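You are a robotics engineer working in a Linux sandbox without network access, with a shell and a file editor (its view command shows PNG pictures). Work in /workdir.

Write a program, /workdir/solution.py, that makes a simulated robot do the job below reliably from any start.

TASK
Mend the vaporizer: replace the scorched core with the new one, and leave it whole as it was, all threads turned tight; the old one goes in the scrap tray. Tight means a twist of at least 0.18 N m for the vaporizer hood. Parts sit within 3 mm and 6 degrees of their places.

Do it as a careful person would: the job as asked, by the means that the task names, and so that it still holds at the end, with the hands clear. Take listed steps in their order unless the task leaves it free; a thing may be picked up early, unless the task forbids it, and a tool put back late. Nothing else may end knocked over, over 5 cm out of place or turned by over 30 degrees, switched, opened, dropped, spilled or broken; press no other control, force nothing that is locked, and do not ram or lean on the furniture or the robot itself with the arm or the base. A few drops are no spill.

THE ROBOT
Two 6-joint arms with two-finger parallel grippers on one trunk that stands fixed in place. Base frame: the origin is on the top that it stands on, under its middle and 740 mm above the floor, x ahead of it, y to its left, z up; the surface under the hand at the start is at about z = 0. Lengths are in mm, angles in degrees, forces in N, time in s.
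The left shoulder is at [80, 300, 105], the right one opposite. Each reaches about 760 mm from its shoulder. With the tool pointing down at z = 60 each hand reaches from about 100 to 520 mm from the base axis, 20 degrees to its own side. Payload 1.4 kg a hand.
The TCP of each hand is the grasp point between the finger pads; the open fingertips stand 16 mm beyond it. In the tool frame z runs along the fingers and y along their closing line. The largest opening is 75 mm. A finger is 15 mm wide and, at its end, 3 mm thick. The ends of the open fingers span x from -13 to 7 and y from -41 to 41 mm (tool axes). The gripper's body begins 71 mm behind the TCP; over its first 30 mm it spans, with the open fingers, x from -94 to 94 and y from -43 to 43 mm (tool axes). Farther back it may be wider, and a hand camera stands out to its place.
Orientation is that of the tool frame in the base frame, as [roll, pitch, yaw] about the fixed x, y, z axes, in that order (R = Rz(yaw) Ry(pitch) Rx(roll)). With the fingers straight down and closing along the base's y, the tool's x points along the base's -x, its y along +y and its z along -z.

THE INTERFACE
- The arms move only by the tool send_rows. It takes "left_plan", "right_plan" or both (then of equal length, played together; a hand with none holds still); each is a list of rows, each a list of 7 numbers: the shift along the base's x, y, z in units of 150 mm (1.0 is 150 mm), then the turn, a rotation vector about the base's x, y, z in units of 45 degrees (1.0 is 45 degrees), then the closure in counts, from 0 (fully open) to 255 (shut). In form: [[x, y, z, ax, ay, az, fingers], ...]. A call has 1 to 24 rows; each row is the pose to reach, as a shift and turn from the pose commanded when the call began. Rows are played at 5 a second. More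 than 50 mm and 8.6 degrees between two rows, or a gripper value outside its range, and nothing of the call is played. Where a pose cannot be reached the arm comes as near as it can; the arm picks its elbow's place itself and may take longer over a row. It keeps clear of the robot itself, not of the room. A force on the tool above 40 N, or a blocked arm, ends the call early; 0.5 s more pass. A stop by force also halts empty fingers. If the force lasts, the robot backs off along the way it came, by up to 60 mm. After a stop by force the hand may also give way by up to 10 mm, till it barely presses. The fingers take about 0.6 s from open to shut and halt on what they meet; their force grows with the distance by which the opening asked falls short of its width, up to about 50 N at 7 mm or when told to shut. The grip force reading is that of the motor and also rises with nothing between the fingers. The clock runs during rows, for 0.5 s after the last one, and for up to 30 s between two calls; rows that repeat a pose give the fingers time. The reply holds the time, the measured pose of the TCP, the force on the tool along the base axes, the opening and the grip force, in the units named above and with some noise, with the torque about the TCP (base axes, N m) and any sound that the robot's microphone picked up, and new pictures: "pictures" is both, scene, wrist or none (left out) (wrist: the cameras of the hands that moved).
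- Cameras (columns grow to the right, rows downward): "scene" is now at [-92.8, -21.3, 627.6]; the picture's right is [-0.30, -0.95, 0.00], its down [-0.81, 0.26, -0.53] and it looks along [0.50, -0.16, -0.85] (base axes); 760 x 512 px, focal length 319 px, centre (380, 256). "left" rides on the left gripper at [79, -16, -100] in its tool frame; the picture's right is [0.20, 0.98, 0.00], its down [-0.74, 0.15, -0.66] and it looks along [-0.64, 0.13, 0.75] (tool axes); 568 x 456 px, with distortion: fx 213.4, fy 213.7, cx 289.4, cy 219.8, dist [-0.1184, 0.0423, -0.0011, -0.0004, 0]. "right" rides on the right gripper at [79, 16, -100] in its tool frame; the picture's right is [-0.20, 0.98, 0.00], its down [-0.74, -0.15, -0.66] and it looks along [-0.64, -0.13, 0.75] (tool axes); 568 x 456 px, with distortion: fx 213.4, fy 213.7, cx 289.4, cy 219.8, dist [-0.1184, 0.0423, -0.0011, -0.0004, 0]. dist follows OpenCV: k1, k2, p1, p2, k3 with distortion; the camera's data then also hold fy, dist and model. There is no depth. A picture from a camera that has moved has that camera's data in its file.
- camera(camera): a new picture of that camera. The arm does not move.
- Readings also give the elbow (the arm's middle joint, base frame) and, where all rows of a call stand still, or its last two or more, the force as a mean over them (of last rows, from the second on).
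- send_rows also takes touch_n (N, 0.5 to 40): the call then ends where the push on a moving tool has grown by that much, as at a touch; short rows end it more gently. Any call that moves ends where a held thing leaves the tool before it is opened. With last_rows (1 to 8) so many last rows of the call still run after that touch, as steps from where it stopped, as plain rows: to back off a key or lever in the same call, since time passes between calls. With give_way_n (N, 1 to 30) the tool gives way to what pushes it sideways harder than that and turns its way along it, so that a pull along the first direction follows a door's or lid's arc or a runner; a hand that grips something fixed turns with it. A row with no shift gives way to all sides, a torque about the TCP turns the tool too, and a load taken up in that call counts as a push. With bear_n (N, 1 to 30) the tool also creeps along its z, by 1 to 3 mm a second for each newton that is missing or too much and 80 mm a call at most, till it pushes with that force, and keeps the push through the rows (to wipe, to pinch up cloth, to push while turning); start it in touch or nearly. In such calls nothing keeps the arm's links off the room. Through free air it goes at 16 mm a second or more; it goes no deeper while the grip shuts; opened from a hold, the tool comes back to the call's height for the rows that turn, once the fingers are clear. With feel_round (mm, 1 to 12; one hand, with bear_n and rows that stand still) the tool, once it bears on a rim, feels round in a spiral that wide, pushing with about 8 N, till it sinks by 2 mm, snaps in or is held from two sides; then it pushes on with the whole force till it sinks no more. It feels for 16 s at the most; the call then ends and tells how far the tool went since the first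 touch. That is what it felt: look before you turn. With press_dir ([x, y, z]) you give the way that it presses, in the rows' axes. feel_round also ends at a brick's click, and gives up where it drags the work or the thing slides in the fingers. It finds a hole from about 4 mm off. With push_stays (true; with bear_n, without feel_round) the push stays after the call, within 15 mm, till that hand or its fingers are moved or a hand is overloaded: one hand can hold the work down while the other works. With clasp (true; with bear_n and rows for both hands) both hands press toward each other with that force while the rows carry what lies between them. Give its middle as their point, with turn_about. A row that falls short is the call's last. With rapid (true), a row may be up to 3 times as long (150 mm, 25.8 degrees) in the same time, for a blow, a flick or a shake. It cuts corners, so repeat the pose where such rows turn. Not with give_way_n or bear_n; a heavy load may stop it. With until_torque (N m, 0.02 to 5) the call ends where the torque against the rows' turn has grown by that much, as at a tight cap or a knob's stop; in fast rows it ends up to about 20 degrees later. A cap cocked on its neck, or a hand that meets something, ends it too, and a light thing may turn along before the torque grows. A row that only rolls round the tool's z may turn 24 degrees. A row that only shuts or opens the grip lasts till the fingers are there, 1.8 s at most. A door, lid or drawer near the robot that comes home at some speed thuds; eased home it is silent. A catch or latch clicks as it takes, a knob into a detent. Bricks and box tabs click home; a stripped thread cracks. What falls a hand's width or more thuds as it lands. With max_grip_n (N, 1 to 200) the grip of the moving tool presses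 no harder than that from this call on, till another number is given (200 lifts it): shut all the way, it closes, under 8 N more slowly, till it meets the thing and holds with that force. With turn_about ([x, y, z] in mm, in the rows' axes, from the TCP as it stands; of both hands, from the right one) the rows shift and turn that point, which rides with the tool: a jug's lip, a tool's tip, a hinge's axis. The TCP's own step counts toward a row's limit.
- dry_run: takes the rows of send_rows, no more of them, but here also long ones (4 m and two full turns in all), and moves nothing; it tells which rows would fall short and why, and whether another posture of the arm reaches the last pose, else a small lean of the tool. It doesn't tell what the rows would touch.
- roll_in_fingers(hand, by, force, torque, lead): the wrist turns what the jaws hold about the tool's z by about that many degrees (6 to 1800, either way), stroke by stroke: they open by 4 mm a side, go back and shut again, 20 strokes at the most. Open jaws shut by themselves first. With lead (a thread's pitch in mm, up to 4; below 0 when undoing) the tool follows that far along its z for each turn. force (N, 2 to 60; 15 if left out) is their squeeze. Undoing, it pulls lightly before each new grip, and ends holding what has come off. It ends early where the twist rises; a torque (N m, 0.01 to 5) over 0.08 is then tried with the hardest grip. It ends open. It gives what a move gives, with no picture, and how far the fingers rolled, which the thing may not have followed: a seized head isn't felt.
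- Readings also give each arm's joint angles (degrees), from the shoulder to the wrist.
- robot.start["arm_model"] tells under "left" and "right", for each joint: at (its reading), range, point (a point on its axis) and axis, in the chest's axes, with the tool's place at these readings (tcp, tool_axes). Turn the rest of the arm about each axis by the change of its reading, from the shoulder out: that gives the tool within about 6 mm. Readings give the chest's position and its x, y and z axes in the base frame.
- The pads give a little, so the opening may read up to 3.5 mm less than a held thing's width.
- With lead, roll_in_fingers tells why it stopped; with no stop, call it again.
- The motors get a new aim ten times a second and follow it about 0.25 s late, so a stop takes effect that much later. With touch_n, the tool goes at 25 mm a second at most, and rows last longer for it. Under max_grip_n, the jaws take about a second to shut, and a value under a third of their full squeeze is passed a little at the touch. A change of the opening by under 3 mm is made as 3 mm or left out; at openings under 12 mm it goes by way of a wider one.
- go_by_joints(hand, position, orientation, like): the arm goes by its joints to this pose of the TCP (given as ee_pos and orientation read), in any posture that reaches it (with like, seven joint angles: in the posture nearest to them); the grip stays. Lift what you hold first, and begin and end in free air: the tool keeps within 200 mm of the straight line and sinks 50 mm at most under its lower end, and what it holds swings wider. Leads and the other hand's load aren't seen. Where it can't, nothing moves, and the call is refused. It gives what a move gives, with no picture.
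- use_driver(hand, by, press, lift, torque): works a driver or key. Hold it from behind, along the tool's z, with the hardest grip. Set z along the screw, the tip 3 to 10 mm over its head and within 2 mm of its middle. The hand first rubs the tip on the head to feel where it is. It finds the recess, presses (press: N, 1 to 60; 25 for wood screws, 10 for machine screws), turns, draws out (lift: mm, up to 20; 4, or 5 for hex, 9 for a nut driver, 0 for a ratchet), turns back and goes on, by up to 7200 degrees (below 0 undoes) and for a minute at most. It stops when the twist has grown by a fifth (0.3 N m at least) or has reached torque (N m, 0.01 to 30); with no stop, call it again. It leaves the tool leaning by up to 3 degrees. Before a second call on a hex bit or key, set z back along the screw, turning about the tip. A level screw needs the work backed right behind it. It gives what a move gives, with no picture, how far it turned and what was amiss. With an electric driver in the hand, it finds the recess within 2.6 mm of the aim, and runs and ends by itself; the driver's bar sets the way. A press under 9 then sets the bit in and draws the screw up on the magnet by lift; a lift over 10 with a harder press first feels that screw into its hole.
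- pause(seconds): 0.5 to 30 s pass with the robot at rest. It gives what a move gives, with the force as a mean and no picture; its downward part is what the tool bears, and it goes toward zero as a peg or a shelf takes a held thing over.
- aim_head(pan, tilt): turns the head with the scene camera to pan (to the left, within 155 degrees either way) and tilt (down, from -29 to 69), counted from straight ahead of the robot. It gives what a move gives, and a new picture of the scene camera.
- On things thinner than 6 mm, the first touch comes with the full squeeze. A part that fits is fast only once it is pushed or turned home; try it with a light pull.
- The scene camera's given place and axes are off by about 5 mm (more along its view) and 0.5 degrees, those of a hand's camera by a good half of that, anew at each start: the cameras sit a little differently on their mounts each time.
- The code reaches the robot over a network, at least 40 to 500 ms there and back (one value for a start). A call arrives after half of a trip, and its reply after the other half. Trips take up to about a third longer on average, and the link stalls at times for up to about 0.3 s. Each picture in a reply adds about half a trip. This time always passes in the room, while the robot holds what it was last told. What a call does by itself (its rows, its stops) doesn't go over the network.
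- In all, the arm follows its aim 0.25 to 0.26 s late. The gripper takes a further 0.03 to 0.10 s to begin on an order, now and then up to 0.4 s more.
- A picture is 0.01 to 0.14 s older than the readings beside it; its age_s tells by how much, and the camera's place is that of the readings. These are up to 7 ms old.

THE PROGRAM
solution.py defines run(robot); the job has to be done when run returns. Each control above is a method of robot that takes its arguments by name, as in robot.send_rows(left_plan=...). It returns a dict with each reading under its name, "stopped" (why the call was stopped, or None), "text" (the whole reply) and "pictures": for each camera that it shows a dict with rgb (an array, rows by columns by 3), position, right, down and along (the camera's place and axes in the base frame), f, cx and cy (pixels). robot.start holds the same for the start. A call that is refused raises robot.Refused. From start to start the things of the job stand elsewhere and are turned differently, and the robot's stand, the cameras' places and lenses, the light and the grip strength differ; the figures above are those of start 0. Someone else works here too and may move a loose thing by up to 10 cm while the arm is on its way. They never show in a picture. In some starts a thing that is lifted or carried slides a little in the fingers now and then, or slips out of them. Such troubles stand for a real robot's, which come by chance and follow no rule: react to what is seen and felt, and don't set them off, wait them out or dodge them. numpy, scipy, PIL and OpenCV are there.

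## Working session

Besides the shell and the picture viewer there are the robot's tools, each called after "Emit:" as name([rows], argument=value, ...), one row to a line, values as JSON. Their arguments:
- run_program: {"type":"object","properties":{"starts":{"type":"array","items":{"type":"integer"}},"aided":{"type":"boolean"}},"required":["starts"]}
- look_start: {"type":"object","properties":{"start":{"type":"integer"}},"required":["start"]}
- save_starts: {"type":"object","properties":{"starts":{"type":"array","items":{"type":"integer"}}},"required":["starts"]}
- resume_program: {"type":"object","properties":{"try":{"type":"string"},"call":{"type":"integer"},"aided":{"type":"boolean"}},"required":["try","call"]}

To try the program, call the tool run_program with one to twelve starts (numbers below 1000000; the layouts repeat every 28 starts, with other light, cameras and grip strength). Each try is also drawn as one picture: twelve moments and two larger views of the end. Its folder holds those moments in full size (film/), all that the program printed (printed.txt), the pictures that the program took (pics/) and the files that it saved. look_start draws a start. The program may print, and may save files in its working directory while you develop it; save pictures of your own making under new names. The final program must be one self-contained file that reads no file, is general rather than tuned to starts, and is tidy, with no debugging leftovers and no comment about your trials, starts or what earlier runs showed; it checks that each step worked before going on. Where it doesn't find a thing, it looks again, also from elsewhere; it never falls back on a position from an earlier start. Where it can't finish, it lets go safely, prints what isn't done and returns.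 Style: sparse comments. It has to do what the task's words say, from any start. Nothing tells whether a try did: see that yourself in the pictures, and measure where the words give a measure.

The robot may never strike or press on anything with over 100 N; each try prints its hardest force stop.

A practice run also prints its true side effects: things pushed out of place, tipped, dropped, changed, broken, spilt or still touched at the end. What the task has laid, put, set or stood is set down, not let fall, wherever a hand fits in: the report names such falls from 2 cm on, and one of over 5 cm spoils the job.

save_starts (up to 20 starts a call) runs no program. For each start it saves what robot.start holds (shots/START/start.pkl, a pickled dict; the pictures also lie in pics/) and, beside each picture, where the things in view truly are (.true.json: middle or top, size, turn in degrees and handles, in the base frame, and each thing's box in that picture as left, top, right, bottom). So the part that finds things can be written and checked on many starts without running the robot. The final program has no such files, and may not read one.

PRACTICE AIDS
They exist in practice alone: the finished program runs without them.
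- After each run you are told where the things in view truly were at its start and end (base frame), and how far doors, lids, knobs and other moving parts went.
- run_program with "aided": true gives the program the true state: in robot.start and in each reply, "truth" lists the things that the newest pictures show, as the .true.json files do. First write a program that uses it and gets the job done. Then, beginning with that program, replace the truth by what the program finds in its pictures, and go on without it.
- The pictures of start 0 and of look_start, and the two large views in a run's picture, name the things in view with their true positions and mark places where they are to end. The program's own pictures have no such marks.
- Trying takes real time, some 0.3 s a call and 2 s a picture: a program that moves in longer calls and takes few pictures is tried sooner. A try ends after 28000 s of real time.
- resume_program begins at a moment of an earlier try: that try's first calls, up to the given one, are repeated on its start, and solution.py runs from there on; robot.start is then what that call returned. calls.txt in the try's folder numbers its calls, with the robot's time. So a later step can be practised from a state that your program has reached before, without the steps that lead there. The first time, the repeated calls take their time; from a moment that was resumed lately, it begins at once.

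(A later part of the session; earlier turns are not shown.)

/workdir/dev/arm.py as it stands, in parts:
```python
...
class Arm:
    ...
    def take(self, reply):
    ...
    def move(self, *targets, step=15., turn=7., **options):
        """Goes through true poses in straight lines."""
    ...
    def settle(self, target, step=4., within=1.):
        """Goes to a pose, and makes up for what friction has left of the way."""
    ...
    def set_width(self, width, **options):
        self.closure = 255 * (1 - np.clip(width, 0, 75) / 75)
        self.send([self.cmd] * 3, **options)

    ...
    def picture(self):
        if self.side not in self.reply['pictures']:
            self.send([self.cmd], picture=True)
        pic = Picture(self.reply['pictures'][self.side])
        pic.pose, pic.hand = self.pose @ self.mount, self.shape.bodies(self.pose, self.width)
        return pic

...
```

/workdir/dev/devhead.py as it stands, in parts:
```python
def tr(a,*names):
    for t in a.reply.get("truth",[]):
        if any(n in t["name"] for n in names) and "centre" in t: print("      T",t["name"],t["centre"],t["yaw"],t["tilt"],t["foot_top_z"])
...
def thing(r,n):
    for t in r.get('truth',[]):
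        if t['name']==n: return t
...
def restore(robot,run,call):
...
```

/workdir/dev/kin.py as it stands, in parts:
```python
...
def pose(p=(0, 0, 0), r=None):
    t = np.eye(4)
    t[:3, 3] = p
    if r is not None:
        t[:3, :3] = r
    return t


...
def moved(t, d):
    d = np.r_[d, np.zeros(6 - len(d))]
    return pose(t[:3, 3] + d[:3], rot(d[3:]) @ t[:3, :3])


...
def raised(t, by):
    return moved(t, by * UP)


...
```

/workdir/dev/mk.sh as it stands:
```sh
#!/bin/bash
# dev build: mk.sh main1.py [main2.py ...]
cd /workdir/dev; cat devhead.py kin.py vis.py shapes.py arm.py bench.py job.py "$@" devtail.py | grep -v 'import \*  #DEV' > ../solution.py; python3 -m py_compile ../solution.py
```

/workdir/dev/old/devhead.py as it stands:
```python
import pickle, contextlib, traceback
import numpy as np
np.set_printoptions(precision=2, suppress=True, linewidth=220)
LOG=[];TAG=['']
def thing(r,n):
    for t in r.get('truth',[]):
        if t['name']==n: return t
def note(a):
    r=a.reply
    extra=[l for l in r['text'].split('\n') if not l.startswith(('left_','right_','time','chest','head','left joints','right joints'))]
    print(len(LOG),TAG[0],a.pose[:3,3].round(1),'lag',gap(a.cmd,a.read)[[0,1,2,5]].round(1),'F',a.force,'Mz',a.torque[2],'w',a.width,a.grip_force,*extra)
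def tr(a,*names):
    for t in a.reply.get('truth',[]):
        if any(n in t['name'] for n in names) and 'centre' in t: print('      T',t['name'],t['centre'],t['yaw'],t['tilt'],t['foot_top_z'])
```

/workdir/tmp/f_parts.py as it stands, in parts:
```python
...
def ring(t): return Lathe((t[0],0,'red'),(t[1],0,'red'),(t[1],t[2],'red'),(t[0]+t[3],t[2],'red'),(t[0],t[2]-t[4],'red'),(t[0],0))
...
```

```bash
cd /workdir/dev; cat job.py
```

```text
from bench import *  #DEV

OPEN_BY = 20.


class Handler:
    """Finds, picks up and puts down the parts."""

    def __init__(self, robot):
        self.robot, self.bench = robot, Bench()
        self.arms = [Arm(robot, 'right'), Arm(robot, 'left')]
        self.arm, self.held, self.in_hand = self.arms[0], None, None

    @property
    def idle(self):
        return self.arms[self.arm is self.arms[0]]

    def clearance(self, path, width=None, skip=None):
        """At each joint position: the arm's distance from known things, and a cost for coming near anything."""
        bench, load = self.bench, []
        if skip is None and self.held:
            skip = self.held
            load = [t.balls(self.in_hand @ inv(skip.pose) @ t.pose) for t in bench.group(skip)]
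        balls = np.vstack([self.arm.balls(q, width or self.arm.width, load) for q in path])
        other = self.idle.balls(self.idle.q, self.idle.width)
        solid, heap = bench.distance(balls[:, :3], bench.group(skip) if skip else ())
        solid = np.minimum(solid, (cdist(balls[:, :3], other[:, :3]) - other[:, 3]).min(1) - 15) - balls[:, 3]
        solid = np.minimum(solid, 4 * (balls[:, 2] - balls[:, 3]) + 3 + 100 * (balls[:, 3] > 44))
        solid, heap = (d.reshape(len(path), -1).min(1) for d in (solid, heap - balls[:, 3]))
        return solid, 10 * np.exp(-solid / 7) + np.logaddexp(0, (5 - heap) / 7)

    def above(self, tool, z):
        """Joints that lift the tool to that height, leaning as much as it takes."""
        for lean in range(0, 45, 5):
            lifted = raised(tool, max(0, z - tool[2, 3]))
            axis = turned(self.arm.chain.bearing(tool[:3, 3]))[:, 1]
            q = self.arm.joints_for(moved(lifted, [0, 0, 0, *(-lean * axis)]), margin=2)
            if q is not None:
                return q

    def travel(self, goal, **options):
        """Goes to a pose over or round whatever stands in the way."""
        arm, end = self.arm, self.above(goal, 0)
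        if end is None:
            raise Mishap(f'the {arm.side} arm cannot reach {goal[:3, 3].round()}')

        def rated(*stops):
            path = [arm.q]
            for q in (*stops, end):
                way = gap(arm.chain.fk(path[-1]), arm.chain.fk(q))
                steps = int(max(norm(way[:3]) / 13, norm(way[3:]) / 3.5, np.abs(q - path[-1]).max() / 4)) // 2 * 2 + 2
                path += list(np.linspace(path[-1], q, steps + 1)[1:])
            solid, cost = self.clearance(path[1:])
            return cost.sum() + .03 * len(path), solid.min(), path[2::2]

        low = max(arm.pose[2, 3], goal[2, 3])
        ways = [()] + [(self.above(arm.pose, z), self.above(goal, z)) for z in np.arange(low, max(290, low + 1), 30)]
        best = min((rated(*way) for way in ways if all(q is not None for q in way)), key=lambda r: r[0])
        if best[1] < 4:
            for d in np.random.default_rng(0).normal([0, 0, 30, 0, 0, 0], [25, 25, 25, 8, 8, 15], (120, 6)):
                aside = moved(arm.pose, d)
                way = arm.joints_for(aside, arm.q, 2), self.above(aside, 260), self.above(goal, 260)
                if all(q is not None for q in way):
                    best = min(best, rated(*way), key=lambda r: r[0])
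        print('   travel', round(best[0], 1), 'clear', round(best[1], 1), 'rows', len(best[2]))  #DEV
        arm.drive(best[2], **options)

    def holds(self, part, at, pitch, lift, free):
        """The best way for the hand to be on a part that lies so, leaning from its axis by pitch:
        cost and the part's pose turned toward the hand. free: the part may lie in any direction."""
        arm, centre, tilt = self.arm, apply(at, UP * part.height / 2), tilt_of(at)
        bearing = arm.chain.bearing(centre)
        if free or not 8 < tilt < 172:
            tilts = [tilt, -tilt] if 8 < tilt < 172 else [180 * round(tilt / 180)]
            ways = [(turn, t) for turn in (0, 20, -20, 40, -40, 60, -60, 80, -80, 100, -100) for t in tilts]
        else:
            ways = [(wrap(azimuth(s * at[:3, 2]) - bearing), s * tilt) for s in (1, -1)]
        best = np.inf, None
        for turn, tilt in ways:
            if abs(turn) / 60 > best[0] or not -55 < wrap(pitch - tilt) < 85:
                continue
            frame = pose(centre, turned(bearing + turn, tilt)) @ pose(-UP * part.height / 2)
            tool = frame @ hand_pose(UP * part.grip, 0, pitch)
            low = arm.joints_for(tool, margin=3)
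            high = None if low is None else arm.joints_for(raised(tool, lift), low, 2.5)
            if high is not None:
                solid, cost = self.clearance([low, high], min(75, part.width + OPEN_BY), part)
                if solid.min() > 2.5 and cost.sum() + abs(turn) / 60 < best[0]:
                    best = cost.sum() + abs(turn) / 60, frame
        return best

    def lift_for(self, part, at):
        on_stack = norm(apply(inv(self.bench.base.pose), at[:3, 3])[:2]) < 20
        return max(part.entry - at[2, 3], 0) + 8 if on_stack else 25

    def plan(self, part, targets):
        """How to take the part so that it can be put at one of the targets: pitch, its pose now and there."""
        best = np.inf, None
        upright = tilt_of(part.pose) < 30
        for more in (0, 5, -6, 10, 16, 24, 33) if upright else np.arange(-180, 180, 5) - part.lean:
            pitch, extra = part.lean + more, abs(more) / 12 * upright
            if extra > best[0] or more < 0 and self.bench.mouth.carrier is part:
                continue
            cost, start = self.holds(part, part.pose, pitch, self.lift_for(part, part.pose), False)
            for rank, target in enumerate(targets):
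                if cost + extra + 30 * rank < best[0]:
                    further, end = self.holds(part, target, pitch, self.lift_for(part, target), True)
                    best = min(best, (cost + extra + 30 * rank + further, (pitch, start, end)), key=lambda b: b[0])
        print('   plan', part.name, round(best[0], 1), best[1] and (best[1][0], heading_of(best[1][1]).round(), heading_of(best[1][2]).round(), best[1][2][:3, 3]))  #DEV
        return best[1]

    def free_spot(self, part, arms):
        """A bare place in easy reach, where the part is not in the way of the hand at another thing."""
        bench, spots = self.bench, CELLS.reshape(-1, 2)
        cost = norm(spots - part.centre[:2], axis=1) / 400 + 30 * np.exp((part.radius - bench.room.ravel()) / 12)
        cost += 1e3 * ~ndimage.binary_erosion(bench.bare).ravel()
        for arm in arms:
            far = norm(spots - arm.chain.foot, axis=1)
            cost += ((far - 300) / 130) ** 4 + 1e3 * (spots[:, 0] < 140)
        for t in bench.others(*bench.group(part)):
            out = unit(t.centre[:2] - self.arm.chain.foot)
            d = (spots - t.centre[:2]) @ np.array([out, [-out[1], out[0]]]).T
            cost += 8 * np.exp(-2 * norm(d / ([95, 40] + np.array(t.radius + part.radius)), axis=1) ** 4) * (t.carrier is None)
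        if cost.min() > 20:
            raise Trouble(f'there is no room to put the {part.name} down')
        return np.r_[spots[cost.argmin()], 0]

    def observe(self, along=()):
        """A picture from the hand. Near the vaporizer it also serves to correct the arm's estimate."""
        arm, bench, base = self.arm, self.bench, self.bench.base
        arm.picture()
        self.carry_along()
        if norm(arm.pose[:2, 3] - base.pose[:2, 3]) < 70:
            site = arm.sight(base.pose, bench.bodies([base, *along]), bench.bodies(bench.others(base, *along)), base.doubt)
            if site is None:
                self.search(base)
                raise Mishap('the vaporizer is not where it was')
            bench.shift(base, site)
            base.doubt = .5
            self.carry_along()
        pic = arm.picture()
        bench.map_table(pic)
        return pic

    def carry_along(self):
        if self.held:
            self.bench.shift(self.held, self.arm.pose @ self.in_hand)

    def check_hold(self):
        """Sees how the part sits in the fingers."""
        arm, part = self.arm, self.held
        pic = self.observe()
        give = 0 if part.squeeze else 1 - arm.width / part.width
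        spread = np.kron(np.eye(2), arm.pose[:3, :3]) * [2.5, .5, 2.5, .7, 4, 0.01]
        if abs(arm.width - part.width) > 5 or not self.bench.refine(
                part, pic, spread, apply(arm.pose, 9 * UP), np.diag([1 + .8 * give, 1 - give, 1, 1])):
            raise Mishap(f'the {part.name} is not in the fingers')
        self.in_hand = inv(arm.pose) @ part.pose

    def look_at(self, thing):
        """Holds the hand over a thing and finds its exact pose, wherever it has got to."""
        arm, bench = self.arm, self.bench
        for _ in range(4):
            if thing.pose is None:
                self.search(thing)
            top = max(t.span(t.pose)[1] if t in bench.parts else t.height for t in bench.group(thing))
            far = norm(thing.centre[:2] - arm.chain.foot)
            view = hand_pose([*thing.centre[:2], max(top + 22, 50)], arm.chain.bearing(thing.centre), 15 + max(0, far - 420) / 8)
            if norm(gap(arm.pose, view)[:3]) > 20:
                self.travel(view, picture=True)
            if self.examine(thing, self.observe()):
                return
            self.search(thing)
        raise Trouble(f'the {thing.name} cannot be made out')

    def examine(self, thing, pic):
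        level = thing.pose[2, 3] < 10 and not 8 < tilt_of(thing.pose) < 172
        tilt = 0 if level else 2.5
        if not self.bench.refine(thing, pic, [thing.doubt, thing.doubt, 1.5, tilt, tilt, 6 * (tilt_of(thing.pose) > 8)]):
            return False
        thing.doubt = 2.5
        return True

    def grip(self, part, squeeze=None):
        arm = self.arm
        if part.squeeze:
            arm.set_width(0, max_grip_n=squeeze or part.squeeze)
        else:
            arm.set_width(part.width - 3, max_grip_n=200)
        if abs(arm.width - part.width + 1) > 3.5:
            raise Mishap(f'the fingers missed the {part.name}')
        self.held, self.in_hand = part, inv(arm.pose) @ part.pose
        self.in_hand[1, 3] = 0

    def release(self, **options):
        self.carry_along()
        part, self.held = self.held, None
        self.arm.cmd, lag = self.arm.cmd, gap(self.arm.cmd, self.arm.read)
        if norm(lag) > 4:
            self.arm.relax()
        self.arm.set_width(part.width + OPEN_BY, **options)

    def reach_for(self, part, pitch, frame):
        arm, tool = self.arm, frame @ hand_pose(UP * part.grip, 0, pitch)
        self.bench.shift(part, frame)
        if abs(arm.width - part.width - OPEN_BY) > 3:
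            arm.set_width(part.width + OPEN_BY)
        over = raised(tool, max(arm.pose[2, 3] - tool[2, 3], 25))
        if norm(gap(arm.pose, over)) > 12:
            self.travel(over)
        arm.move(raised(tool, 10), step=10)
        arm.settle(tool, within=1.3)

    def lift(self, part):
        self.arm.move(raised(self.arm.pose, self.lift_for(part, part.pose) + 2), step=5, picture=True)
        part.carrier = None
        self.check_hold()

    def tool_for(self, target):
        """The tool's pose that brings the held part to the target; the part may turn about its own axis."""
        spin = heading_of(inv(self.in_hand))
        return target @ pose(r=turned(-spin)) @ inv(self.in_hand)

    def height_over(self, target):
        return (self.arm.pose @ self.in_hand)[2, 3] - target[2, 3]

    def set_down(self, part, target):
        arm = self.arm
        arm.move(self.tool_for(raised(target, 8)), step=8)
        for depth in (4, 9, 14, 20):
            arm.move(self.tool_for(raised(target, -depth)), step=2)
            if self.height_over(target) + depth > 3:
                break
        if self.height_over(target) > 9:
            raise Mishap(f'something is in the way under the {part.name}')

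    def insert(self, part, heading):
        """Lowers the held part into its seat, working it round a little where it catches."""
        arm, bench = self.arm, self.bench
        seat = lambda z: pose([*self.axis_under(part), z], turned(heading))
        self.travel(self.tool_for(seat(part.entry + 9)), picture=True)
        for attempt in range(4):
            self.check_hold()
            arm.settle(self.tool_for(seat(part.entry + 3)), step=2, within=.9)
            if part is bench.hood:
                arm.move(self.tool_for(seat(part.entry - 12)), step=4)
                if self.height_over(seat(part.entry)) < -5:
                    arm.settle(self.tool_for(seat(80)), step=6, within=.9)
            if part is not bench.hood or self.height_over(seat(80)) < 4:
                for z in sorted({min(max(part.entry - 8, part.seat - 3), 99 if part is bench.ring else part.seat - 3), part.seat - 3})[::-1]:
                    down = self.tool_for(seat(z))
                    arm.move(down, step=2)
                    for radius in (3, 5):
                        if self.height_over(seat(z)) > 4.5:
                            print('   WIGGLE', radius)  #DEV
                            arm.move(*[moved(down, radius * turned(a)[:, 0]) for a in range(0, 450, 45)], down, step=3)
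                    if self.height_over(seat(z)) > 5:
                        break
                else:
                    return
            print('   RETRY INSERT')  #DEV
            arm.move(self.tool_for(seat(part.entry + 8)), step=5, picture=True)
        raise Mishap(f'the {part.name} does not go into its seat')

    def axis_under(self, part):
        bench = self.bench
        under = {bench.ring: bench.new, bench.chamber: bench.new, bench.cap: bench.chamber}.get(part, bench.base)
        return (.7 * under.centre + .3 * bench.base.centre)[:2]

    def let_go(self, part):
        self.release()
        top = max(t.span(t.pose)[1] for t in self.bench.group(part))
        self.arm.move(raised(self.arm.pose, min(top + 25 - self.arm.pose[2, 3], 50)), step=8)
        if norm(part.centre[:2] - self.bench.base.centre[:2]) < 60:
            part.carrier = self.bench.base

    def targets(self, part, goal):
        bench = self.bench
        if goal == 'table':
            return [part.resting(self.free_spot(part, [self.arm]))]
        if goal == 'tray':
            toward = unit(np.r_[self.arm.chain.foot, 0] - bench.tray.pose[:3, 3])
            return [part.resting(bench.tray.pose[:3, 3] + 4 * UP + d * toward) for d in (0, 18)]
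        return [pose([*bench.base.pose[:2, 3], part.seat])]

    def put(self, part, goal, target):
        if goal == 'seat':
            self.insert(part, heading_of(target))
        else:
            self.travel(self.tool_for(raised(target, 35)), picture=True)
            self.check_hold()
            self.set_down(part, target)

    def bring(self, part, goal):
        """Gets a part into its seat, onto the table or into the tray, and sees that it is there."""
        for _ in range(6):
            TAG[0] = part.name.split()[-1] + '>' + goal  #DEV
            try:
                self.look_at(part)
                if self.bench.place_of(part) == goal:
                    return
                if goal == 'tray':
                    self.search(self.bench.tray)
                plan = self.plan(part, self.targets(part, goal))
                if plan is None:
                    raise Trouble(f'the {part.name} cannot be taken from where it is')
                self.reach_for(part, *plan[:2])
                if part is self.bench.hood and self.bench.place_of(part) == 'seat':
                    self.unscrew(plan[0])
                else:
                    self.grip(part)
                self.lift(part)
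                self.put(part, goal, plan[2])
                if part is self.bench.hood and goal == 'seat':
                    self.screw_on(plan[0])
                self.let_go(part)
            except Mishap as mishap:
                print('MISHAP', mishap)  #DEV
                self.recover()
        raise Trouble(f'the {part.name} could not be brought to the {goal}')

    def recover(self):
        arm, part = self.arm, self.held
        self.held = None
        arm.set_width(60, picture=True)
        arm.drive([self.above(arm.pose, arm.pose[2, 3] + d) for d in (10, 20, 30)], picture=True)
        if part:
            self.search(part)


class Job(Handler):
    def survey(self):
        bench, base = self.bench, self.bench.base
        self.search(base)
        for part, carrier in ((bench.old, base), (bench.ring, base), (bench.chamber, base), (bench.cap, bench.chamber),
                              (bench.hood, base), (bench.mouth, bench.hood)):
            part.pose, part.carrier = raised(base.pose, HOME if part is bench.hood else part.seat), carrier
            part.doubt = 1.5
        for name in ('scene', 'left', 'right'):
            bench.map_table(Picture(self.robot.start['pictures'][name]))
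        self.arm = arm = min(self.arms, key=lambda a: norm(a.chain.foot - base.centre[:2]))
        bearing, mounted = arm.chain.bearing(base.centre), arm.find_mount()
        for turn, back, z in ((0, 35, 240), (35, 30, 225), (-35, 30, 225)):
            self.travel(hand_pose(base.pose[:3, 3] + turned(bearing + turn) @ [-back, 0, z], bearing + turn, 25), picture=True)
            mounted = mounted or arm.find_mount()
            self.observe([bench.hood])
        self.search(bench.new)
        self.search(bench.tray)
        bench.map_table(self.scene(np.r_[arm.chain.foot + [280, 0], 0]))

    def scene(self, spot):
        d = spot - Picture(self.robot.start['pictures']['scene']).pose[:3, 3]
        reply = self.robot.aim_head(pan=float(azimuth(d)), tilt=float(min(68, -azimuth([norm(d[:2]), d[2]]))))
        note_scene(reply)  #DEV
        return Picture(reply['pictures']['scene'])

    def on_hood(self, pitch, turn, rise=0.):
        hood, base = self.bench.hood, self.bench.base
        return hand_pose([*base.pose[:2, 3], hood.pose[2, 3] + hood.grip + rise], self.arm.chain.bearing(base.centre) + turn, pitch)

    def sweep(self, pitch):
        """How far the hand can swing round the hood, each way from where it is."""
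        ends = []
        for step in (-5, 5):
            turn = self.turn_now()
            while abs(turn + step) < 66 or abs(turn + step) < abs(turn):
                path = [self.arm.joints_for(self.on_hood(pitch, turn + step, z - self.bench.hood.pose[2, 3]), margin=4) for z in (60, 86)]
                if any(q is None for q in path) or self.clearance(path, 75, self.bench.base)[1].max() > 1.2:
                    break
                turn += step
            ends.append(turn)
        print('   sweep', ends)  #DEV
        if ends[1] - ends[0] < 25:
            raise Trouble('there is no room to turn the hood')
        return ends

    def turn_now(self):
        return wrap(heading_of(self.arm.pose) - self.arm.chain.bearing(self.bench.base.centre))

    def swing(self, pitch, to, rise=0., press=0., **options):
        start = self.turn_now()
        shares = np.linspace(0, 1, int(abs(to - start) / 13) + 2)[1:]
        return self.arm.move(*[self.on_hood(pitch, start + s * (to - start), s * rise - press) for s in shares], **options)

    def regrip(self, pitch, turn, squeeze=None):
        """Opens, swings back, measures the hood's height and grips it again."""
        hood, base = self.bench.hood, self.bench.base
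        if self.held:
            self.release()
        self.bench.shift(hood, raised(base.pose, hood.pose[2, 3]))
        self.swing(pitch, turn, picture=True)
        if not self.bench.refine(hood, self.observe(), [.5, .5, 1.2, .3, .3, 0]):
            raise Mishap('the hood is not on its thread')
        self.grip(hood, squeeze)

    def unscrew(self, pitch):
        """Turns the hood till a light pull lifts it, and ends holding it."""
        arm, hood, home = self.arm, self.bench.hood, self.turn_now()
        first, last = self.sweep(pitch)
        for _ in range(int(2200 / (last - first))):
            self.regrip(pitch, first, 45 if hood.pose[2, 3] < HOME + 1 else None)
            rise = min(PITCH * (last - first) / 360, max(hood.seat - hood.pose[2, 3], 0))
            self.swing(pitch, last, rise)
            if hood.pose[2, 3] > hood.seat - 1.5:
                arm.move(self.on_hood(pitch, last, 11), step=3)
                if self.height_over(hood.pose) > 5.5:
                    self.swing(pitch, home, press=-11)
                    return self.carry_along()
                arm.move(self.on_hood(pitch, last, rise), step=3)
        raise Trouble('the hood does not come off')

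    def screw_on(self, pitch):
        """Turns the hood down to the end of its thread, and ends holding it."""
        arm, hood = self.arm, self.bench.hood
        last, first = self.sweep(pitch)
        for _ in range(int(2200 / (first - last))):
            stiff = 0
            while self.turn_now() > last + 8 and not stiff:
                sink = min(PITCH * (self.turn_now() - last) / 360, max(hood.pose[2, 3] - HOME, 0))
                if self.swing(pitch, last, -sink, 1.5, turn=4 if hood.pose[2, 3] < HOME + 2.5 else 7, until_torque=.15):
                    break
                turn = self.turn_now()
                while turn > last and (stiff < 2 or arm.twist > .13):
                    turn, stiff = turn - 3, stiff + 1
                    self.swing(pitch, turn, -sink, rest=2)
                    if arm.twist > FIRM:
                        return
                stiff = arm.twist > .13
            self.regrip(pitch, first, 200 if hood.pose[2, 3] < HOME + 3.5 else None)
        raise Trouble('the hood does not tighten')

    def mend(self):
        bench = self.bench
        self.survey()
        for part in (bench.hood, bench.chamber, bench.ring):
            self.bring(part, 'table')
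        self.bring(bench.old, 'tray')
        for part in (bench.new, bench.ring, bench.chamber, bench.hood):
            self.bring(part, 'seat')
        print('DONE')  #DEV


HOME, PITCH, FIRM = 62., 3., .5


def run(robot):
    job = Job(robot)
    JOB.append(job)  #DEV
    job.mend()
```

```bash
cd /workdir/dev; cat devhead.py devtail.py stub.py util.py x7.py
```

```text
def tr(a,*names):
    for t in a.reply.get("truth",[]):
        if any(n in t["name"] for n in names) and "centre" in t: print("      T",t["name"],t["centre"],t["yaw"],t["tilt"],t["foot_top_z"])
import pickle, contextlib, traceback, time, zlib
import numpy as np
np.set_printoptions(precision=2, suppress=True, linewidth=220)
LOG=[];TAG=[''];JOB=[];TRUTH={};FITS=[]
def thing(r,n):
    for t in r.get('truth',[]):
        if t['name']==n: return t
def _truth(r):
    if r.get('pictures'):
        for t in r.get('truth',[]):
            o=TRUTH.get(t['name'])
            if o and 'centre' in t and t['name'] in('desk vaporizer','scrap tray','leaflet') and np.abs(np.subtract(o['centre'],t['centre'])).max()>4: print('MOVED',t['name'],o['centre'],t['centre'],o['yaw'],t['yaw'])
            TRUTH[t['name']]=t
def note(a):
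    r=a.reply;_truth(r);j=JOB[0] if JOB else None
    LOG.append(dict(h=a.side, r=r, cmd=a.cmd, pose=a.pose, mount=a.mount, tag=TAG[0], held=j and j.held and j.held.name, things=j and {t.name:t.pose for t in j.bench.things},snap=j and snap(j)))
    extra=[l for l in r['text'].split('\n') if not l.startswith(('left_','right_','time','chest','head','left joints','right joints'))]
    print(len(LOG),TAG[0],a.pose[:3,3].round(1),'lag',gap(a.cmd,a.read)[[0,1,2,5]].round(1),'F',r[a.side+'_ft_force'],'Mz',a.twist,'w',a.width,r[a.side+'_finger_force'],*extra)
def note_scene(r):
    _truth(r);LOG.append(dict(h='scene',r=r,tag=TAG[0]));print(len(LOG),'scene')
def seen(th,at,found,pic,bodies,others,motion,*more):
    t=thing(LOG[-1]['r'],{'vaporizer':'desk vaporizer'}.get(th.name,th.name)) if LOG else None;c=apply(at,UP*th.height/2)
    print('   fit',th.name,round(found,2),*more,c.round(1),'tilt',tilt_of(at).round(1),'moved',(c-th.centre).round(1) if th.pose is not None else '',*(('ERR',(c-t['centre']).round(1),'ttilt',t['tilt']) if t else ()))
    FITS.append(dict(name=th.name,call=len(LOG),at=at,found=found,truth=t,cam=pic.pose,hand=JOB[0].arm.pose,things={x.name:x.pose for x in JOB[0].bench.things}))
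def snap(j):
    return zlib.compress(pickle.dumps(([{k:v for k,v in a.__dict__.items() if k not in('robot','chain','shape','reply')} for a in j.arms],j.arms.index(j.arm),j.held and j.held.name,j.in_hand,{t.name:(t.pose,t.carrier and t.carrier.name,t.doubt) for t in j.bench.things},j.bench.bare,j.bench.room.astype(np.int16))))
def restore(robot,run,call):
    start,L=pickle.load(open(f'/workdir/runs/{run}/log.pkl','rb'));l=L[call-1]
    class R: pass
    r=R();r.start=start;j=Job(r);j.robot=robot;JOB.append(j);by={t.name:t for t in j.bench.things};by[None]=None
    for x in [dict(r=start)]+L[:call]: _truth(x['r'])
    if l.get('snap'):
        arms,k,held,j.in_hand,things,j.bench.bare,room=pickle.loads(zlib.decompress(l['snap']));j.bench.room=room*1.
        for a,d in zip(j.arms,arms): a.__dict__.update(d)
        j.arm,j.held=j.arms[k],by[held]
        for n,(p,c,d) in things.items(): by[n].pose,by[n].carrier,by[n].doubt=p,by[c],d
    for a in j.arms: a.robot=robot;a.reply=l['r']
    return j,l
_run = run
def run(robot):
    _truth(robot.start)
    with open('out.txt','w') as f, contextlib.redirect_stdout(f):
        try: _run(robot)
        except Exception: traceback.print_exc(file=f)
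    pickle.dump((robot.start,LOG),open('log.pkl','wb'));pickle.dump(FITS,open('fits.pkl','wb'))
    L=open('out.txt').readlines()
    print('cpu',round(time.process_time()),*[l.strip()[:100]+' |' for l in L if l.startswith(('MISHAP','MOVED'))][:6],L[-1][-160:])
def _search(self, th):
    name={'vaporizer':'desk vaporizer'}.get(th.name,th.name)
    t=thing(self.arm.reply,name)
    if t is None:
        self.scene(np.r_[self.arm.chain.foot*.7+[280,0],0]); t=thing(LOG[-1]['r'],name)
    if t is None: t=TRUTH.get(name)
    if t is None: raise Trouble('not seen '+name)
    print('   SEARCH',t)
    if t['tilt']>10: raise Trouble('fallen '+name)
    p=pose([*t['centre'][:2],t['foot_top_z'][0]],turned(t['yaw']))
    if th.pose is None: th.pose=p
    else: self.bench.shift(th,p)
    th.doubt=4.
Handler.search=_search
import os;os.environ["OMP_NUM_THREADS"]="1";os.environ["OPENBLAS_NUM_THREADS"]="1"
import sys,pickle,glob,json,cv2,numpy as np
sys.path.insert(0,'/workdir/dev')
from kin import *
np.set_printoptions(precision=2,suppress=True,linewidth=200)
def load(name): return pickle.load(open(glob.glob(f'/workdir/runs/{name}/log.pkl')[0],'rb'))
def montage(ims,cols,path='/workdir/tmp/a.png',labels=None,scale=1):
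    h=max(i.shape[0] for i in ims);w=max(i.shape[1] for i in ims);rows=-(-len(ims)//cols)
    o=np.zeros((rows*h,cols*w,3),np.uint8)
    for k,i in enumerate(ims):
        i=np.ascontiguousarray(i).copy()
        if i.ndim==2:i=np.dstack([i]*3)
        if labels: cv2.putText(i,str(labels[k]),(3,14),0,.5,(255,255,0),1,cv2.LINE_AA)
        o[k//cols*h:k//cols*h+i.shape[0],k%cols*w:k%cols*w+i.shape[1]]=i
    if scale!=1:o=cv2.resize(o,None,fx=scale,fy=scale,interpolation=cv2.INTER_AREA if scale<1 else cv2.INTER_CUBIC)
    cv2.imwrite(path,o[...,::-1])
def thing(r,n):
    for t in r['truth']:
        if t['name']==n: return t
def readT(r,h): return pose(r[h+'_ee_pos'], Rot.from_euler('xyz', r[h+'_orientation'], degrees=True).as_matrix())
def overlay(pic,bodies,others=[],k=2,box=None,gamma=1):
    im=cv2.resize((255*(pic.rgb.clip(0,255)/255)**gamma).astype(np.uint8),None,fx=k,fy=k,interpolation=cv2.INTER_CUBIC)
    if bodies:
      pts,uv,n,st=pic.contour(bodies,others)
      for u in (uv+.5)*k-.5: cv2.circle(im,(int(u[0]*16),int(u[1]*16)),10,(255,0,255),-1,cv2.LINE_AA,4)
    if box is not None:
        c,h=box; c=pic.project(np.array(c,float)) if len(c)==3 else c
        im=cv2.getRectSubPix(im,(int(2*h*k),int(2*h*k)),(float(c[0]*k),float(c[1]*k)))
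    return im[::-1,::-1] if pic.dist.any() else im
from shapes import *
HS={h:HandShape(h) for h in('left','right')}
def mount_of(r,h):
    p=Picture(r['pictures'][h]);p.pose=inv(readT(r,h))@p.pose;p.ground='room'
    m,f,_=p.fit(HS[h].bodies(pose(),r[h+'_width']),[],p.pose[:3,3],[2.5,2.5,2.5,.4,.4,.4])
    return inv(m)@p.pose
cv2.setNumThreads(0)
def run(robot):
    j,l=restore(robot,'011_start8',75);a=j.arm;a.take(l['r']);a.cmd=l['cmd'];a.mount=l['mount']
    a.set_width(50);a.set_width(0,max_grip_n=2.5);a.move(raised(a.pose,30),step=5,picture=True);tr(a,'ring','scor')
    for f in (2.5,3,5,8,5,3,2,1.5,2,3): a.set_width(0,max_grip_n=f);print('   force',f)
    for w in (24,20,24,28,31,28,33,29,32,28,34): a.set_width(w,max_grip_n=200);print('   asked',w)
    a.picture();tr(a,'ring')
```

View /workdir/start0/pics/000_scene.png

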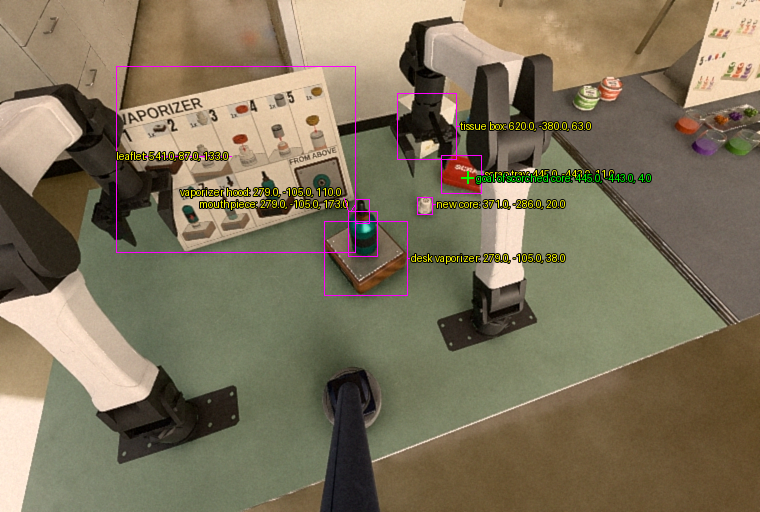

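```bash
cd /workdir/runs; ls 011_start8 011_start8/pics | head -80; cat 011_start8/out.txt | cut -c1-220 | tail -90
```

```text
011_start8:
calls.txt
film
film.png
fits.pkl
log.pkl
out.txt
pics
printed.txt
solution.py

011_start8/pics:
000_left.json
000_left.png
000_right.json
000_right.png
000_scene.json
000_scene.png
001_right.json
001_right.png
002_right.json
002_right.png
004_right.json
004_right.png
005_scene.json
005_scene.png
006_right.json
006_right.png
012_right.json
012_right.png
018_right.json
018_right.png
024_right.json
024_right.png
030_right.json
030_right.png
036_right.json
036_right.png
042_right.json
042_right.png
048_right.json
048_right.png
054_right.json
054_right.png
062_right.json
062_right.png
069_right.json
069_right.png
070_right.json
070_right.png
078_right.json
078_right.png
079_right.json
079_right.png
085_right.json
085_right.png
087_right.json
087_right.png
094_right.json
094_right.png
095_right.json
095_right.png
101_right.json
101_right.png
104_right.json
104_right.png
105_right.json
105_right.png
106_scene.json
106_scene.png
107_right.json
107_right.png
108_scene.json
108_scene.png
109_scene.json
109_scene.png
110_scene.json
110_scene.png
111_scene.json
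111_scene.png
49 hood>table [ 277.4 -135.   224.3] lag [-0.9 -2.3 -4.3  0.1] F [-0.7, -1.3, -3.0] Mz -0.02 w 52.8 32.3
   sight 0.76 [ 0.17 -0.15  0.27  0.05 -0.01  0.01] sd [1.05 1.   0.58 0.18 0.18 0.43]
   fit vaporizer hood 0.64 [ 278.9 -133.3  195.5] tilt 1.2 moved [-0.5  0.7  0.3] ERR [0.9 1.7 0.5] ttilt 2
   travel 5.7 clear 19.3 rows 18
50 hood>table [150.1  15.3 109.4] lag [ 2.1 -3.7 -2.3 -0.4] F [0.4, 1.8, -1.2] Mz -0.06 w 52.8 32.8
   fit vaporizer hood 0.53 [150.6  17.5  80.9] tilt 0.7 moved [ 0. -0.  0.] ERR [-0.4  3.5  4.9] ttilt 2
51 hood>table [147.7  16.1  82.4] lag [ 1.  -3.   1.4 -0. ] F [-0.2, -0.4, 0.0] Mz 0.02 w 52.8 32.4
52 hood>table [147.4  15.8  81.2] lag [ 2.2 -3.6 12.3 -0.2] F [0.5, -1.3, 8.2] Mz 0.01 w 52.8 31.8
53 hood>table [148.   15.6  82.2] lag [ 1.1 -0.3  0.9 -0.1] F [-0.5, 0.8, -0.7] Mz -0.01 w 52.8 32.2
54 hood>table [147.9  15.6  82.1] lag [ 0.9 -0.3  0.8 -0.1] F [0.1, 0.1, -0.4] Mz -0.01 w 73.8 0.1
55 hood>table [148.1  16.4 132.8] lag [ 0.9 -0.3 -3.2  0.1] F [0.5, 0.9, -0.6] Mz 0.03 w 73.8 0.0
   travel 4.0 clear 16.3 rows 2
56 hood>table [145.8  14.1 173.8] lag [-1.  -1.8  0.   0.1] F [0.0, -2.4, -1.8] Mz -0.02 w 73.8 0.0
   fit vaporizer hood 0.57 [149.3  17.4  50.1] tilt 0.7 moved [ 1.4 -0.6 -2.7] ERR [-1.7  6.4  2.1] ttilt 0
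   travel 6.0 clear 15.5 rows 12
57 chamber>table [ 282.4 -133.   171.3] lag [ 1.9 -1.1 -0.1 -0.3] F [1.7, 1.1, 1.7] Mz -0.02 w 73.8 0.1
   sight 0.65 [-0.51 -0.01  0.26  0.06  0.03  0.06] sd [0.92 0.88 0.54 0.19 0.19 0.45]
   fit herb chamber 0.77 [ 282.3 -130.8  113.4] tilt 1.3 moved [-0.5 -1.3 -0.6] ERR [ 2.3  3.2 -0.6] ttilt 0
   plan herb chamber 3.3 (15, np.float64(37.0), np.float64(-39.0), array([ 252., -458.,    0.]))
58 chamber>table [ 282.1 -133.7  170.7] lag [ 1.4 -1.7 -0.5 -0.3] F [0.8, 0.4, 1.1] Mz 0.04 w 57.0 0.1
59 chamber>table [ 280.8 -133.   131.1] lag [ 1.6 -0.3 -0.6  0. ] F [1.6, 1.1, 1.5] Mz 0.02 w 57.0 0.1
60 chamber>table [ 280.6 -132.9  121.1] lag [ 1.5 -0.3 -0.5 -0.3] F [0.3, 0.3, 0.7] Mz 0.04 w 57.0 0.2
61 chamber>table [ 279.4 -132.7  120.8] lag [ 0.3 -0.1 -0.8 -0.1] F [0.3, -1.1, -1.0] Mz 0.01 w 36.0 21.5
62 chamber>table [ 278.7 -133.7  137.3] lag [-1.1 -2.2 -4.1 -0.3] F [-1.4, -1.1, -2.3] Mz 0.02 w 36.0 21.1
   sight 0.66 [-0.34 -0.26  0.02  0.09  0.17 -0.05] sd [0.79 0.77 0.52 0.18 0.18 0.42]
   fit herb chamber 0.84 [ 280.6 -132.2  131.2] tilt 0.6 moved [-1.1 -0.7  1.3] ERR [1.6 2.8 0.2] ttilt 0
   travel 2.0 clear 21.7 rows 24
63 chamber>table [ 250.7 -456.5   55.8] lag [ 0.6 -0.2 -2.1  0. ] F [2.5, -2.3, 0.4] Mz -0.01 w 36.0 21.8
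64 chamber>table [ 250.6 -456.5   55.7] lag [ 0.5 -0.2 -2.2  0. ] F [0.4, -1.3, -0.2] Mz 0.01 w 36.0 21.6
   fit herb chamber 0.91 [ 252.2 -457.6   49.6] tilt 0.6 moved [-0.   0.1  0. ] ERR [-0.8 -3.6  0.6] ttilt 2
65 chamber>table [ 249.5 -456.7   30.1] lag [-0.2 -0.9  1.9  0.1] F [-0.4, -0.3, 0.3] Mz 0.01 w 36.0 21.4
66 chamber>table [ 249.1 -456.2   23.8] lag [-1.1 -1.2  7.5 -0.1] F [-0.4, 0.1, 7.5] Mz -0.01 w 36.0 21.3
67 chamber>table [ 249.  -456.5   24.2] lag [-0.2 -0.4  0.4 -0.1] F [0.5, 0.9, 1.9] Mz -0.01 w 36.0 21.7
68 chamber>table [ 249.  -456.5   24.2] lag [-0.1 -0.3  0.4 -0.1] F [0.0, 0.5, -0.5] Mz -0.05 w 57.0 0.0
69 chamber>table [ 249.5 -457.    71.9] lag [-1.1  0.3 -1.6 -0.2] F [0.4, -0.2, -0.7] Mz -0.01 w 57.0 0.1
70 chamber>table [ 249.5 -457.    71.9] lag [-1.1  0.3 -1.6 -0.2] F [0.2, 1.0, -0.6] Mz -0.02 w 57.0 0.1
   fit herb chamber 0.72 [ 250.6 -458.2   17.8] tilt 0.2 moved [-0.1 -0.8  0.1] ERR [-2.4 -5.2  0.8] ttilt 0
   travel 4.2 clear 11.7 rows 23
71 ring>table [ 280.8 -130.7  127.9] lag [ 1.2  0.5  0.7 -0.3] F [1.6, 2.2, 0.8] Mz -0.01 w 57.0 0.0
   sight 0.71 [-0.01 -1.02  0.07  0.1   0.11 -0.18] sd [0.88 0.87 0.56 0.18 0.18 0.42]
   fit seal ring 0.86 [ 282.1 -131.4   92.2] tilt 1.3 moved [-0.8 -1.2  0.2] ERR [2.1 1.6 0.2] ttilt 0
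   plan seal ring 5.7 (10, np.float64(37.0), np.float64(-64.0), array([ 172., -530.,    0.]))
72 ring>table [ 281.  -132.6  117.6] lag [-0.8  0.5  0.9  0.1] F [-2.6, -1.2, -1.2] Mz -0.02 w 57.0 0.2
73 ring>table [ 281.1 -133.3  107. ] lag [ 1.4 -0.3  1.3  0.3] F [-0.1, 1.1, 0.4] Mz 0.04 w 57.0 0.2
74 ring>table [ 279.9 -131.8  106.8] lag [ 1.   0.   1.2 -0.1] F [1.0, 1.3, 0.6] Mz -0.01 w 57.0 0.0
75 ring>table [ 280.  -131.8  106.9] lag [ 1.   0.2  1.2 -0.1] F [0.5, 0.3, 0.7] Mz -0.01 w 36.0 8.7
76 ring>table [ 279.9 -131.9  132.7] lag [-0.4 -1.2 -4.8 -0.1] F [-0.3, -0.4, 0.2] Mz 0.02 w 34.2 1.2
   sight 0.71 [-0.56  1.15  0.05  0.07  0.06  0.23] sd [0.75 0.74 0.51 0.19 0.18 0.41]
   fit seal ring 0.72 [ 281.4 -130.7  116.9] tilt 2.7 moved [-0.1  0.2 -1.1] ERR [0.4 3.3 0.9] ttilt 1
   travel 2.5 clear 18.9 rows 27
77 ring>table [ 329.9 -285.1  222.6] lag [0. 0. 0. 0.] F [0.8, 0.3, 0.4] Mz -0.02 w 34.2 0.0 heard: thud stopped in row 10 (right hand): the held thing left the tool; the commanded pose is now the measured one
MISHAP stopped in row 10 (right hand): the held thing left the tool; the commanded pose is now the measured one
78 ring>table [ 329.9 -285.   222.6] lag [0.  0.1 0.  0. ] F [0.2, -0.8, -0.4] Mz -0.03 w 60.0 0.0
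79 ring>table [ 330.3 -285.4  252.3] lag [-0.4 -0.3 -1.   0. ] F [-0.5, 0.6, -2.4] Mz -0.02 w 60.0 0.0
80 scene
   SEARCH {'name': 'seal ring', 'centre': [281.0, -134.0, 116.0], 'size': [37.0, 37.0, 10.0], 'yaw': -93.0, 'tilt': 1, 'foot_top_z': [110.0, 121.0]}
   travel 1.6 clear 18.9 rows 12
81 ring>table [ 278.3 -135.3  149.9] lag [ 0.3  0.7 -0.3  0.1] F [1.0, 1.0, 1.8] Mz -0.02 w 60.0 0.1
   sight 0.69 [ 0.3  -0.68  0.   -0.    0.03 -0.1 ] sd [0.85 0.84 0.53 0.16 0.17 0.42]
   fit seal ring 0.05 [ 275.2 -131.2  114.3] tilt 0.4 moved [-5.8  2.8 -0.7]
82 scene
   SEARCH {'name': 'seal ring', 'centre': [281.0, -134.0, 116.0], 'size': [37.0, 37.0, 10.0], 'yaw': -93.0, 'tilt': 1, 'foot_top_z': [110.0, 121.0]}
   sight 0.69 [ 0.03 -0.06  0.01  0.03  0.04 -0.02] sd [0.56 0.56 0.33 0.15 0.15 0.4 ]
   fit seal ring 0.05 [ 275.2 -131.1  114.3] tilt 0.4 moved [-5.8  2.9 -0.7]
83 scene
   SEARCH {'name': 'seal ring', 'centre': [281.0, -134.0, 116.0], 'size': [37.0, 37.0, 10.0], 'yaw': -93.0, 'tilt': 1, 'foot_top_z': [110.0, 121.0]}
   sight 0.69 [ 0.01 -0.01  0.01  0.03  0.03 -0.  ] sd [0.56 0.56 0.27 0.14 0.14 0.4 ]
   fit seal ring 0.05 [ 274.1 -130.3  114.6] tilt 1.4 moved [-6.9  3.7 -0.4]
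84 scene
   SEARCH {'name': 'seal ring', 'centre': [281.0, -134.0, 116.0], 'size': [37.0, 37.0, 10.0], 'yaw': -93.0, 'tilt': 1, 'foot_top_z': [110.0, 121.0]}
   sight 0.68 [ 0.   -0.01  0.    0.02  0.03 -0.  ] sd [0.56 0.56 0.25 0.14 0.14 0.4 ]
   fit seal ring 0.06 [ 274.2 -130.3  114.6] tilt 1.3 moved [-6.8  3.7 -0.4]
85 scene
   SEARCH {'name': 'seal ring', 'centre': [281.0, -134.0, 116.0], 'size': [37.0, 37.0, 10.0], 'yaw': -93.0, 'tilt': 1, 'foot_top_z': [110.0, 121.0]}
Traceback (most recent call last):
  File "solution.py", line 1254, in run
    try: _run(robot)
         ~~~~^^^^^^^
  File "solution.py", line 1235, in run
    job.mend()
    ~~~~~~~~^^
  File "solution.py", line 1222, in mend
    self.bring(part, 'table')
    ~~~~~~~~~~^^^^^^^^^^^^^^^
  File "solution.py", line 1085, in bring
    self.look_at(part)
    ~~~~~~~~~~~~^^^^^^
  File "solution.py", line 960, in look_at
    raise Trouble(f'the {thing.name} cannot be made out')
<run_path>.Trouble: the seal ring cannot be made out
```

```bash
cd /workdir/runs; cut -c1-230 012_start8/out.txt; echo; cut -c1-200 013_start8/out.txt | head -20; echo; grep -n -A8 'plan seal' 011_start0/out.txt | cut -c1-250 | head -30
```

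```text
1  [ 278.3 -133.4  103.8] lag [ 1.3  0.   1.1 -0.1] F [0.8, 1.1, 0.6] Mz -0.03 w 35.1 47.4
2  [ 277.8 -133.4  132.8] lag [0. 0. 0. 0.] F [-1.9, 0.1, -2.3] Mz -0.01 w 27.6 3.0 stopped in row 8 (right hand): the held thing left the tool; the commanded pose is now the measured one
Traceback (most recent call last):
  File "solution.py", line 1279, in run
    try: _run(robot)
         ~~~~^^^^^^^
  File "solution.py", line 1270, in run
    a.set_width(28);a.move(raised(a.pose,30),step=5,picture=True);tr(a,'ring','scor')
                    ~~~~~~^^^^^^^^^^^^^^^^^^^^^^^^^^^^^^^^^^^^^^^
  File "solution.py", line 620, in move
    return self.drive(path[1:], **options)
           ~~~~~~~~~~^^^^^^^^^^^^^^^^^^^^^
  File "solution.py", line 610, in drive
    return self.send(commands[1:] + commands[-1:] * rest, **options)
           ~~~~~~~~~^^^^^^^^^^^^^^^^^^^^^^^^^^^^^^^^^^^^^^^^^^^^^^^^
  File "solution.py", line 598, in send
    raise Mishap(reply['stopped'])
<run_path>.Mishap: stopped in row 8 (right hand): the held thing left the tool; the commanded pose is now the measured one

1  [ 278.3 -133.4  103.8] lag [ 1.4 -0.1  1.1 -0.1] F [0.6, 1.0, 0.6] Mz -0.03 w 49.8 0.1
2  [ 278.3 -133.4  103.8] lag [ 1.3 -0.1  1.1 -0.1] F [1.0, 1.0, 0.2] Mz 0.0 w 36.0 4.6
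3  [ 278.8 -132.9  134.3] lag [0. 0. 0. 0.] F [1.0, 0.6, 0.1] Mz 0.01 w 22.2 0.0 stopped in row 8 (right hand): the held thing left the tool; the commanded pose is now the measured one
Traceback (most recent call last):
  File "solution.py", line 1277, in run
    try: _run(robot)
         ~~~~^^^^^^^
  File "solution.py", line 1269, in run
    a.set_width(50);a.set_width(0,max_grip_n=2.5);a.move(raised(a.pose,30),step=5,picture=True);tr(a,'ring','scor')
                                                  ~~~~~~^^^^^^^^^^^^^^^^^^^^^^^^^^^^^^^^^^^^^^^
  File "solution.py", line 620, in move
    return self.drive(path[1:], **options)
           ~~~~~~~~~~^^^^^^^^^^^^^^^^^^^^^
  File "solution.py", line 610, in drive
    return self.send(commands[1:] + commands[-1:] * rest, **options)
           ~~~~~~~~~^^^^^^^^^^^^^^^^^^^^^^^^^^^^^^^^^^^^^^^^^^^^^^^^
  File "solution.py", line 598, in send
    raise Mishap(reply['stopped'])
<run_path>.Mishap: stopped in row 8 (right hand): the held thing left the tool; the commanded pose is now the measured one

120:   plan seal ring 6.3 (10, np.float64(62.0), np.float64(-49.0), array([ 228., -490.,    0.]))
121-   travel 3.0 clear 14.5 rows 13
122-69 ring>table [ 274.2 -110.4  129.4] lag [-1.2 -0.6  1.8 -0.2] F [-0.8, 0.2, 1.2] Mz -0.01 w 57.4 0.1
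123-70 ring>table [ 274.1 -109.3  114.9] lag [-0.5  0.   2.6 -0.2] F [-0.3, -0.4, 1.1] Mz 0.0 w 57.4 0.0
124-71 ring>table [ 274.3 -109.7  104.8] lag [-0.8  0.3  2.4 -0.1] F [-1.4, -0.5, -0.3] Mz -0.03 w 57.4 0.0
125-72 ring>table [ 274.3 -109.6  104. ] lag [-1.   0.6  1.6 -0.1] F [-0.4, -1.6, -0.2] Mz -0.02 w 35.6 10.4
126-73 ring>table [ 274.3 -109.9  126.9] lag [0. 0. 0. 0.] F [0.4, 0.1, -0.9] Mz 0.03 w 33.6 0.6 stopped in row 6 (right hand): the held thing left the tool; the commanded pose is now the measured one
127-MISHAP stopped in row 6 (right hand): the held thing left the tool; the commanded pose is now the measured one
128-74 ring>table [ 273.7 -109.9  126.8] lag [-0.7  0.1 -0.2  0. ] F [-1.2, -0.5, -0.2] Mz 0.03 w 59.6 0.1
```

```bash
cd /workdir/dev; cat > x8.py <<'EOF'
def run(robot):
    j,l=restore(robot,'011_start8',75);a=j.arm;a.take(l['r']);a.cmd=l['cmd'];a.mount=l['mount']
    b=j.bench
    for t in b.things: t.pose=l['things'][t.name]
    b.base.doubt=3;b.ring.pose=None;b.old.carrier=b.base
    def mv(*t,**k):
        for _ in range(2):
            try: return a.move(*t,**k)
            except Mishap as m: print('stop',m)
    def sw(w,**k):
        try: a.set_width(w,**k)
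        except Mishap as m: print('stop',m)
    home=a.pose.copy()
    sw(28);mv(raised(home,28),step=5,picture=True);tr(a,'ring','scor')
    far=moved(home,[20,-150,50,0,0,-30])
    mv(far,raised(home,28),far,raised(home,28),step=26,picture=True);tr(a,'ring','scor')
    for off,w in (((0,0),33),((2,0),34),((0,2),33),((-2,-1),28)):
        h=moved(home,[*off,0])
        a.settle(raised(h,22),step=3);a.picture();tr(a,'ring','scor')
        if w!=28: sw(w,picture=True);tr(a,'ring')
        mv(raised(h,10),step=3,picture=True);tr(a,'ring')
        sw(38,picture=True);tr(a,'ring')
        sw(48,picture=True);tr(a,'ring','scor')
        t=thing(a.reply,'seal ring')
        if t['centre'][2]>94:
            mv(raised(home,30),step=8);sw(30);mv(raised(home,4),step=4,picture=True);tr(a,'ring');mv(raised(home,15),step=8);sw(48)
        a.settle(home);sw(28);mv(raised(home,28),step=5,picture=True);tr(a,'ring','scor')
EOF
./mk.sh stub.py x8.py
```

```text
(no output)
```

Emit:
resume_program(try="011_start8", call=75, aided=true)

```text
start 8: the program ran to its end; ended at 295 s after 60 calls; force stops 0; side effects: none; picture: runs/014_start8/film.png
truly, at the start (base frame, mm): desk vaporizer middle [281.0, -132.0, 38.0], turned -93.0 degrees; new core middle [404.0, -218.0, 20.0], turned -66.0 degrees; mouthpiece middle [281.0, -132.0, 173.0], turned -93.0 degrees; vaporizer hood middle [281.0, -132.0, 110.0], turned -93.0 degrees; scrap tray inside top [457.0, -376.0, 4.0], turned -104.0 degrees; scrap tray middle [457.0, -376.0, 11.0], turned -104.0 degrees; tissue box middle [670.0, -330.0, 63.0], turned -71.0 degrees; leaflet middle [610.0, 51.0, 133.0], turned -97.0 degrees; vape box middle [670.0, -540.0, 11.0], turned -56.0 degrees
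truly, at the end (base frame, mm): desk vaporizer middle [281.0, -132.0, 38.0], turned -93.0 degrees; new core middle [404.0, -218.0, 20.0], turned -66.0 degrees; seal ring middle [305.0, -146.0, 76.0], turned -133.0 degrees; mouthpiece middle [151.0, 11.0, 111.0], turned -35.0 degrees; vaporizer hood middle [151.0, 11.0, 48.0], turned -27.0 degrees; scorched core middle [281.0, -132.0, 85.0], turned -105.0 degrees; scrap tray inside top [457.0, -376.0, 4.0], turned -104.0 degrees; leaflet middle [610.0, 51.0, 133.0], turned -97.0 degrees; scrap tray middle [457.0, -376.0, 11.0], turned -104.0 degrees; tissue box middle [670.0, -330.0, 63.0], turned -71.0 degrees
cpu 1       T scorched core [281.0, -132.0, 85.0] -105.0 0 [64.0, 105.0]
```

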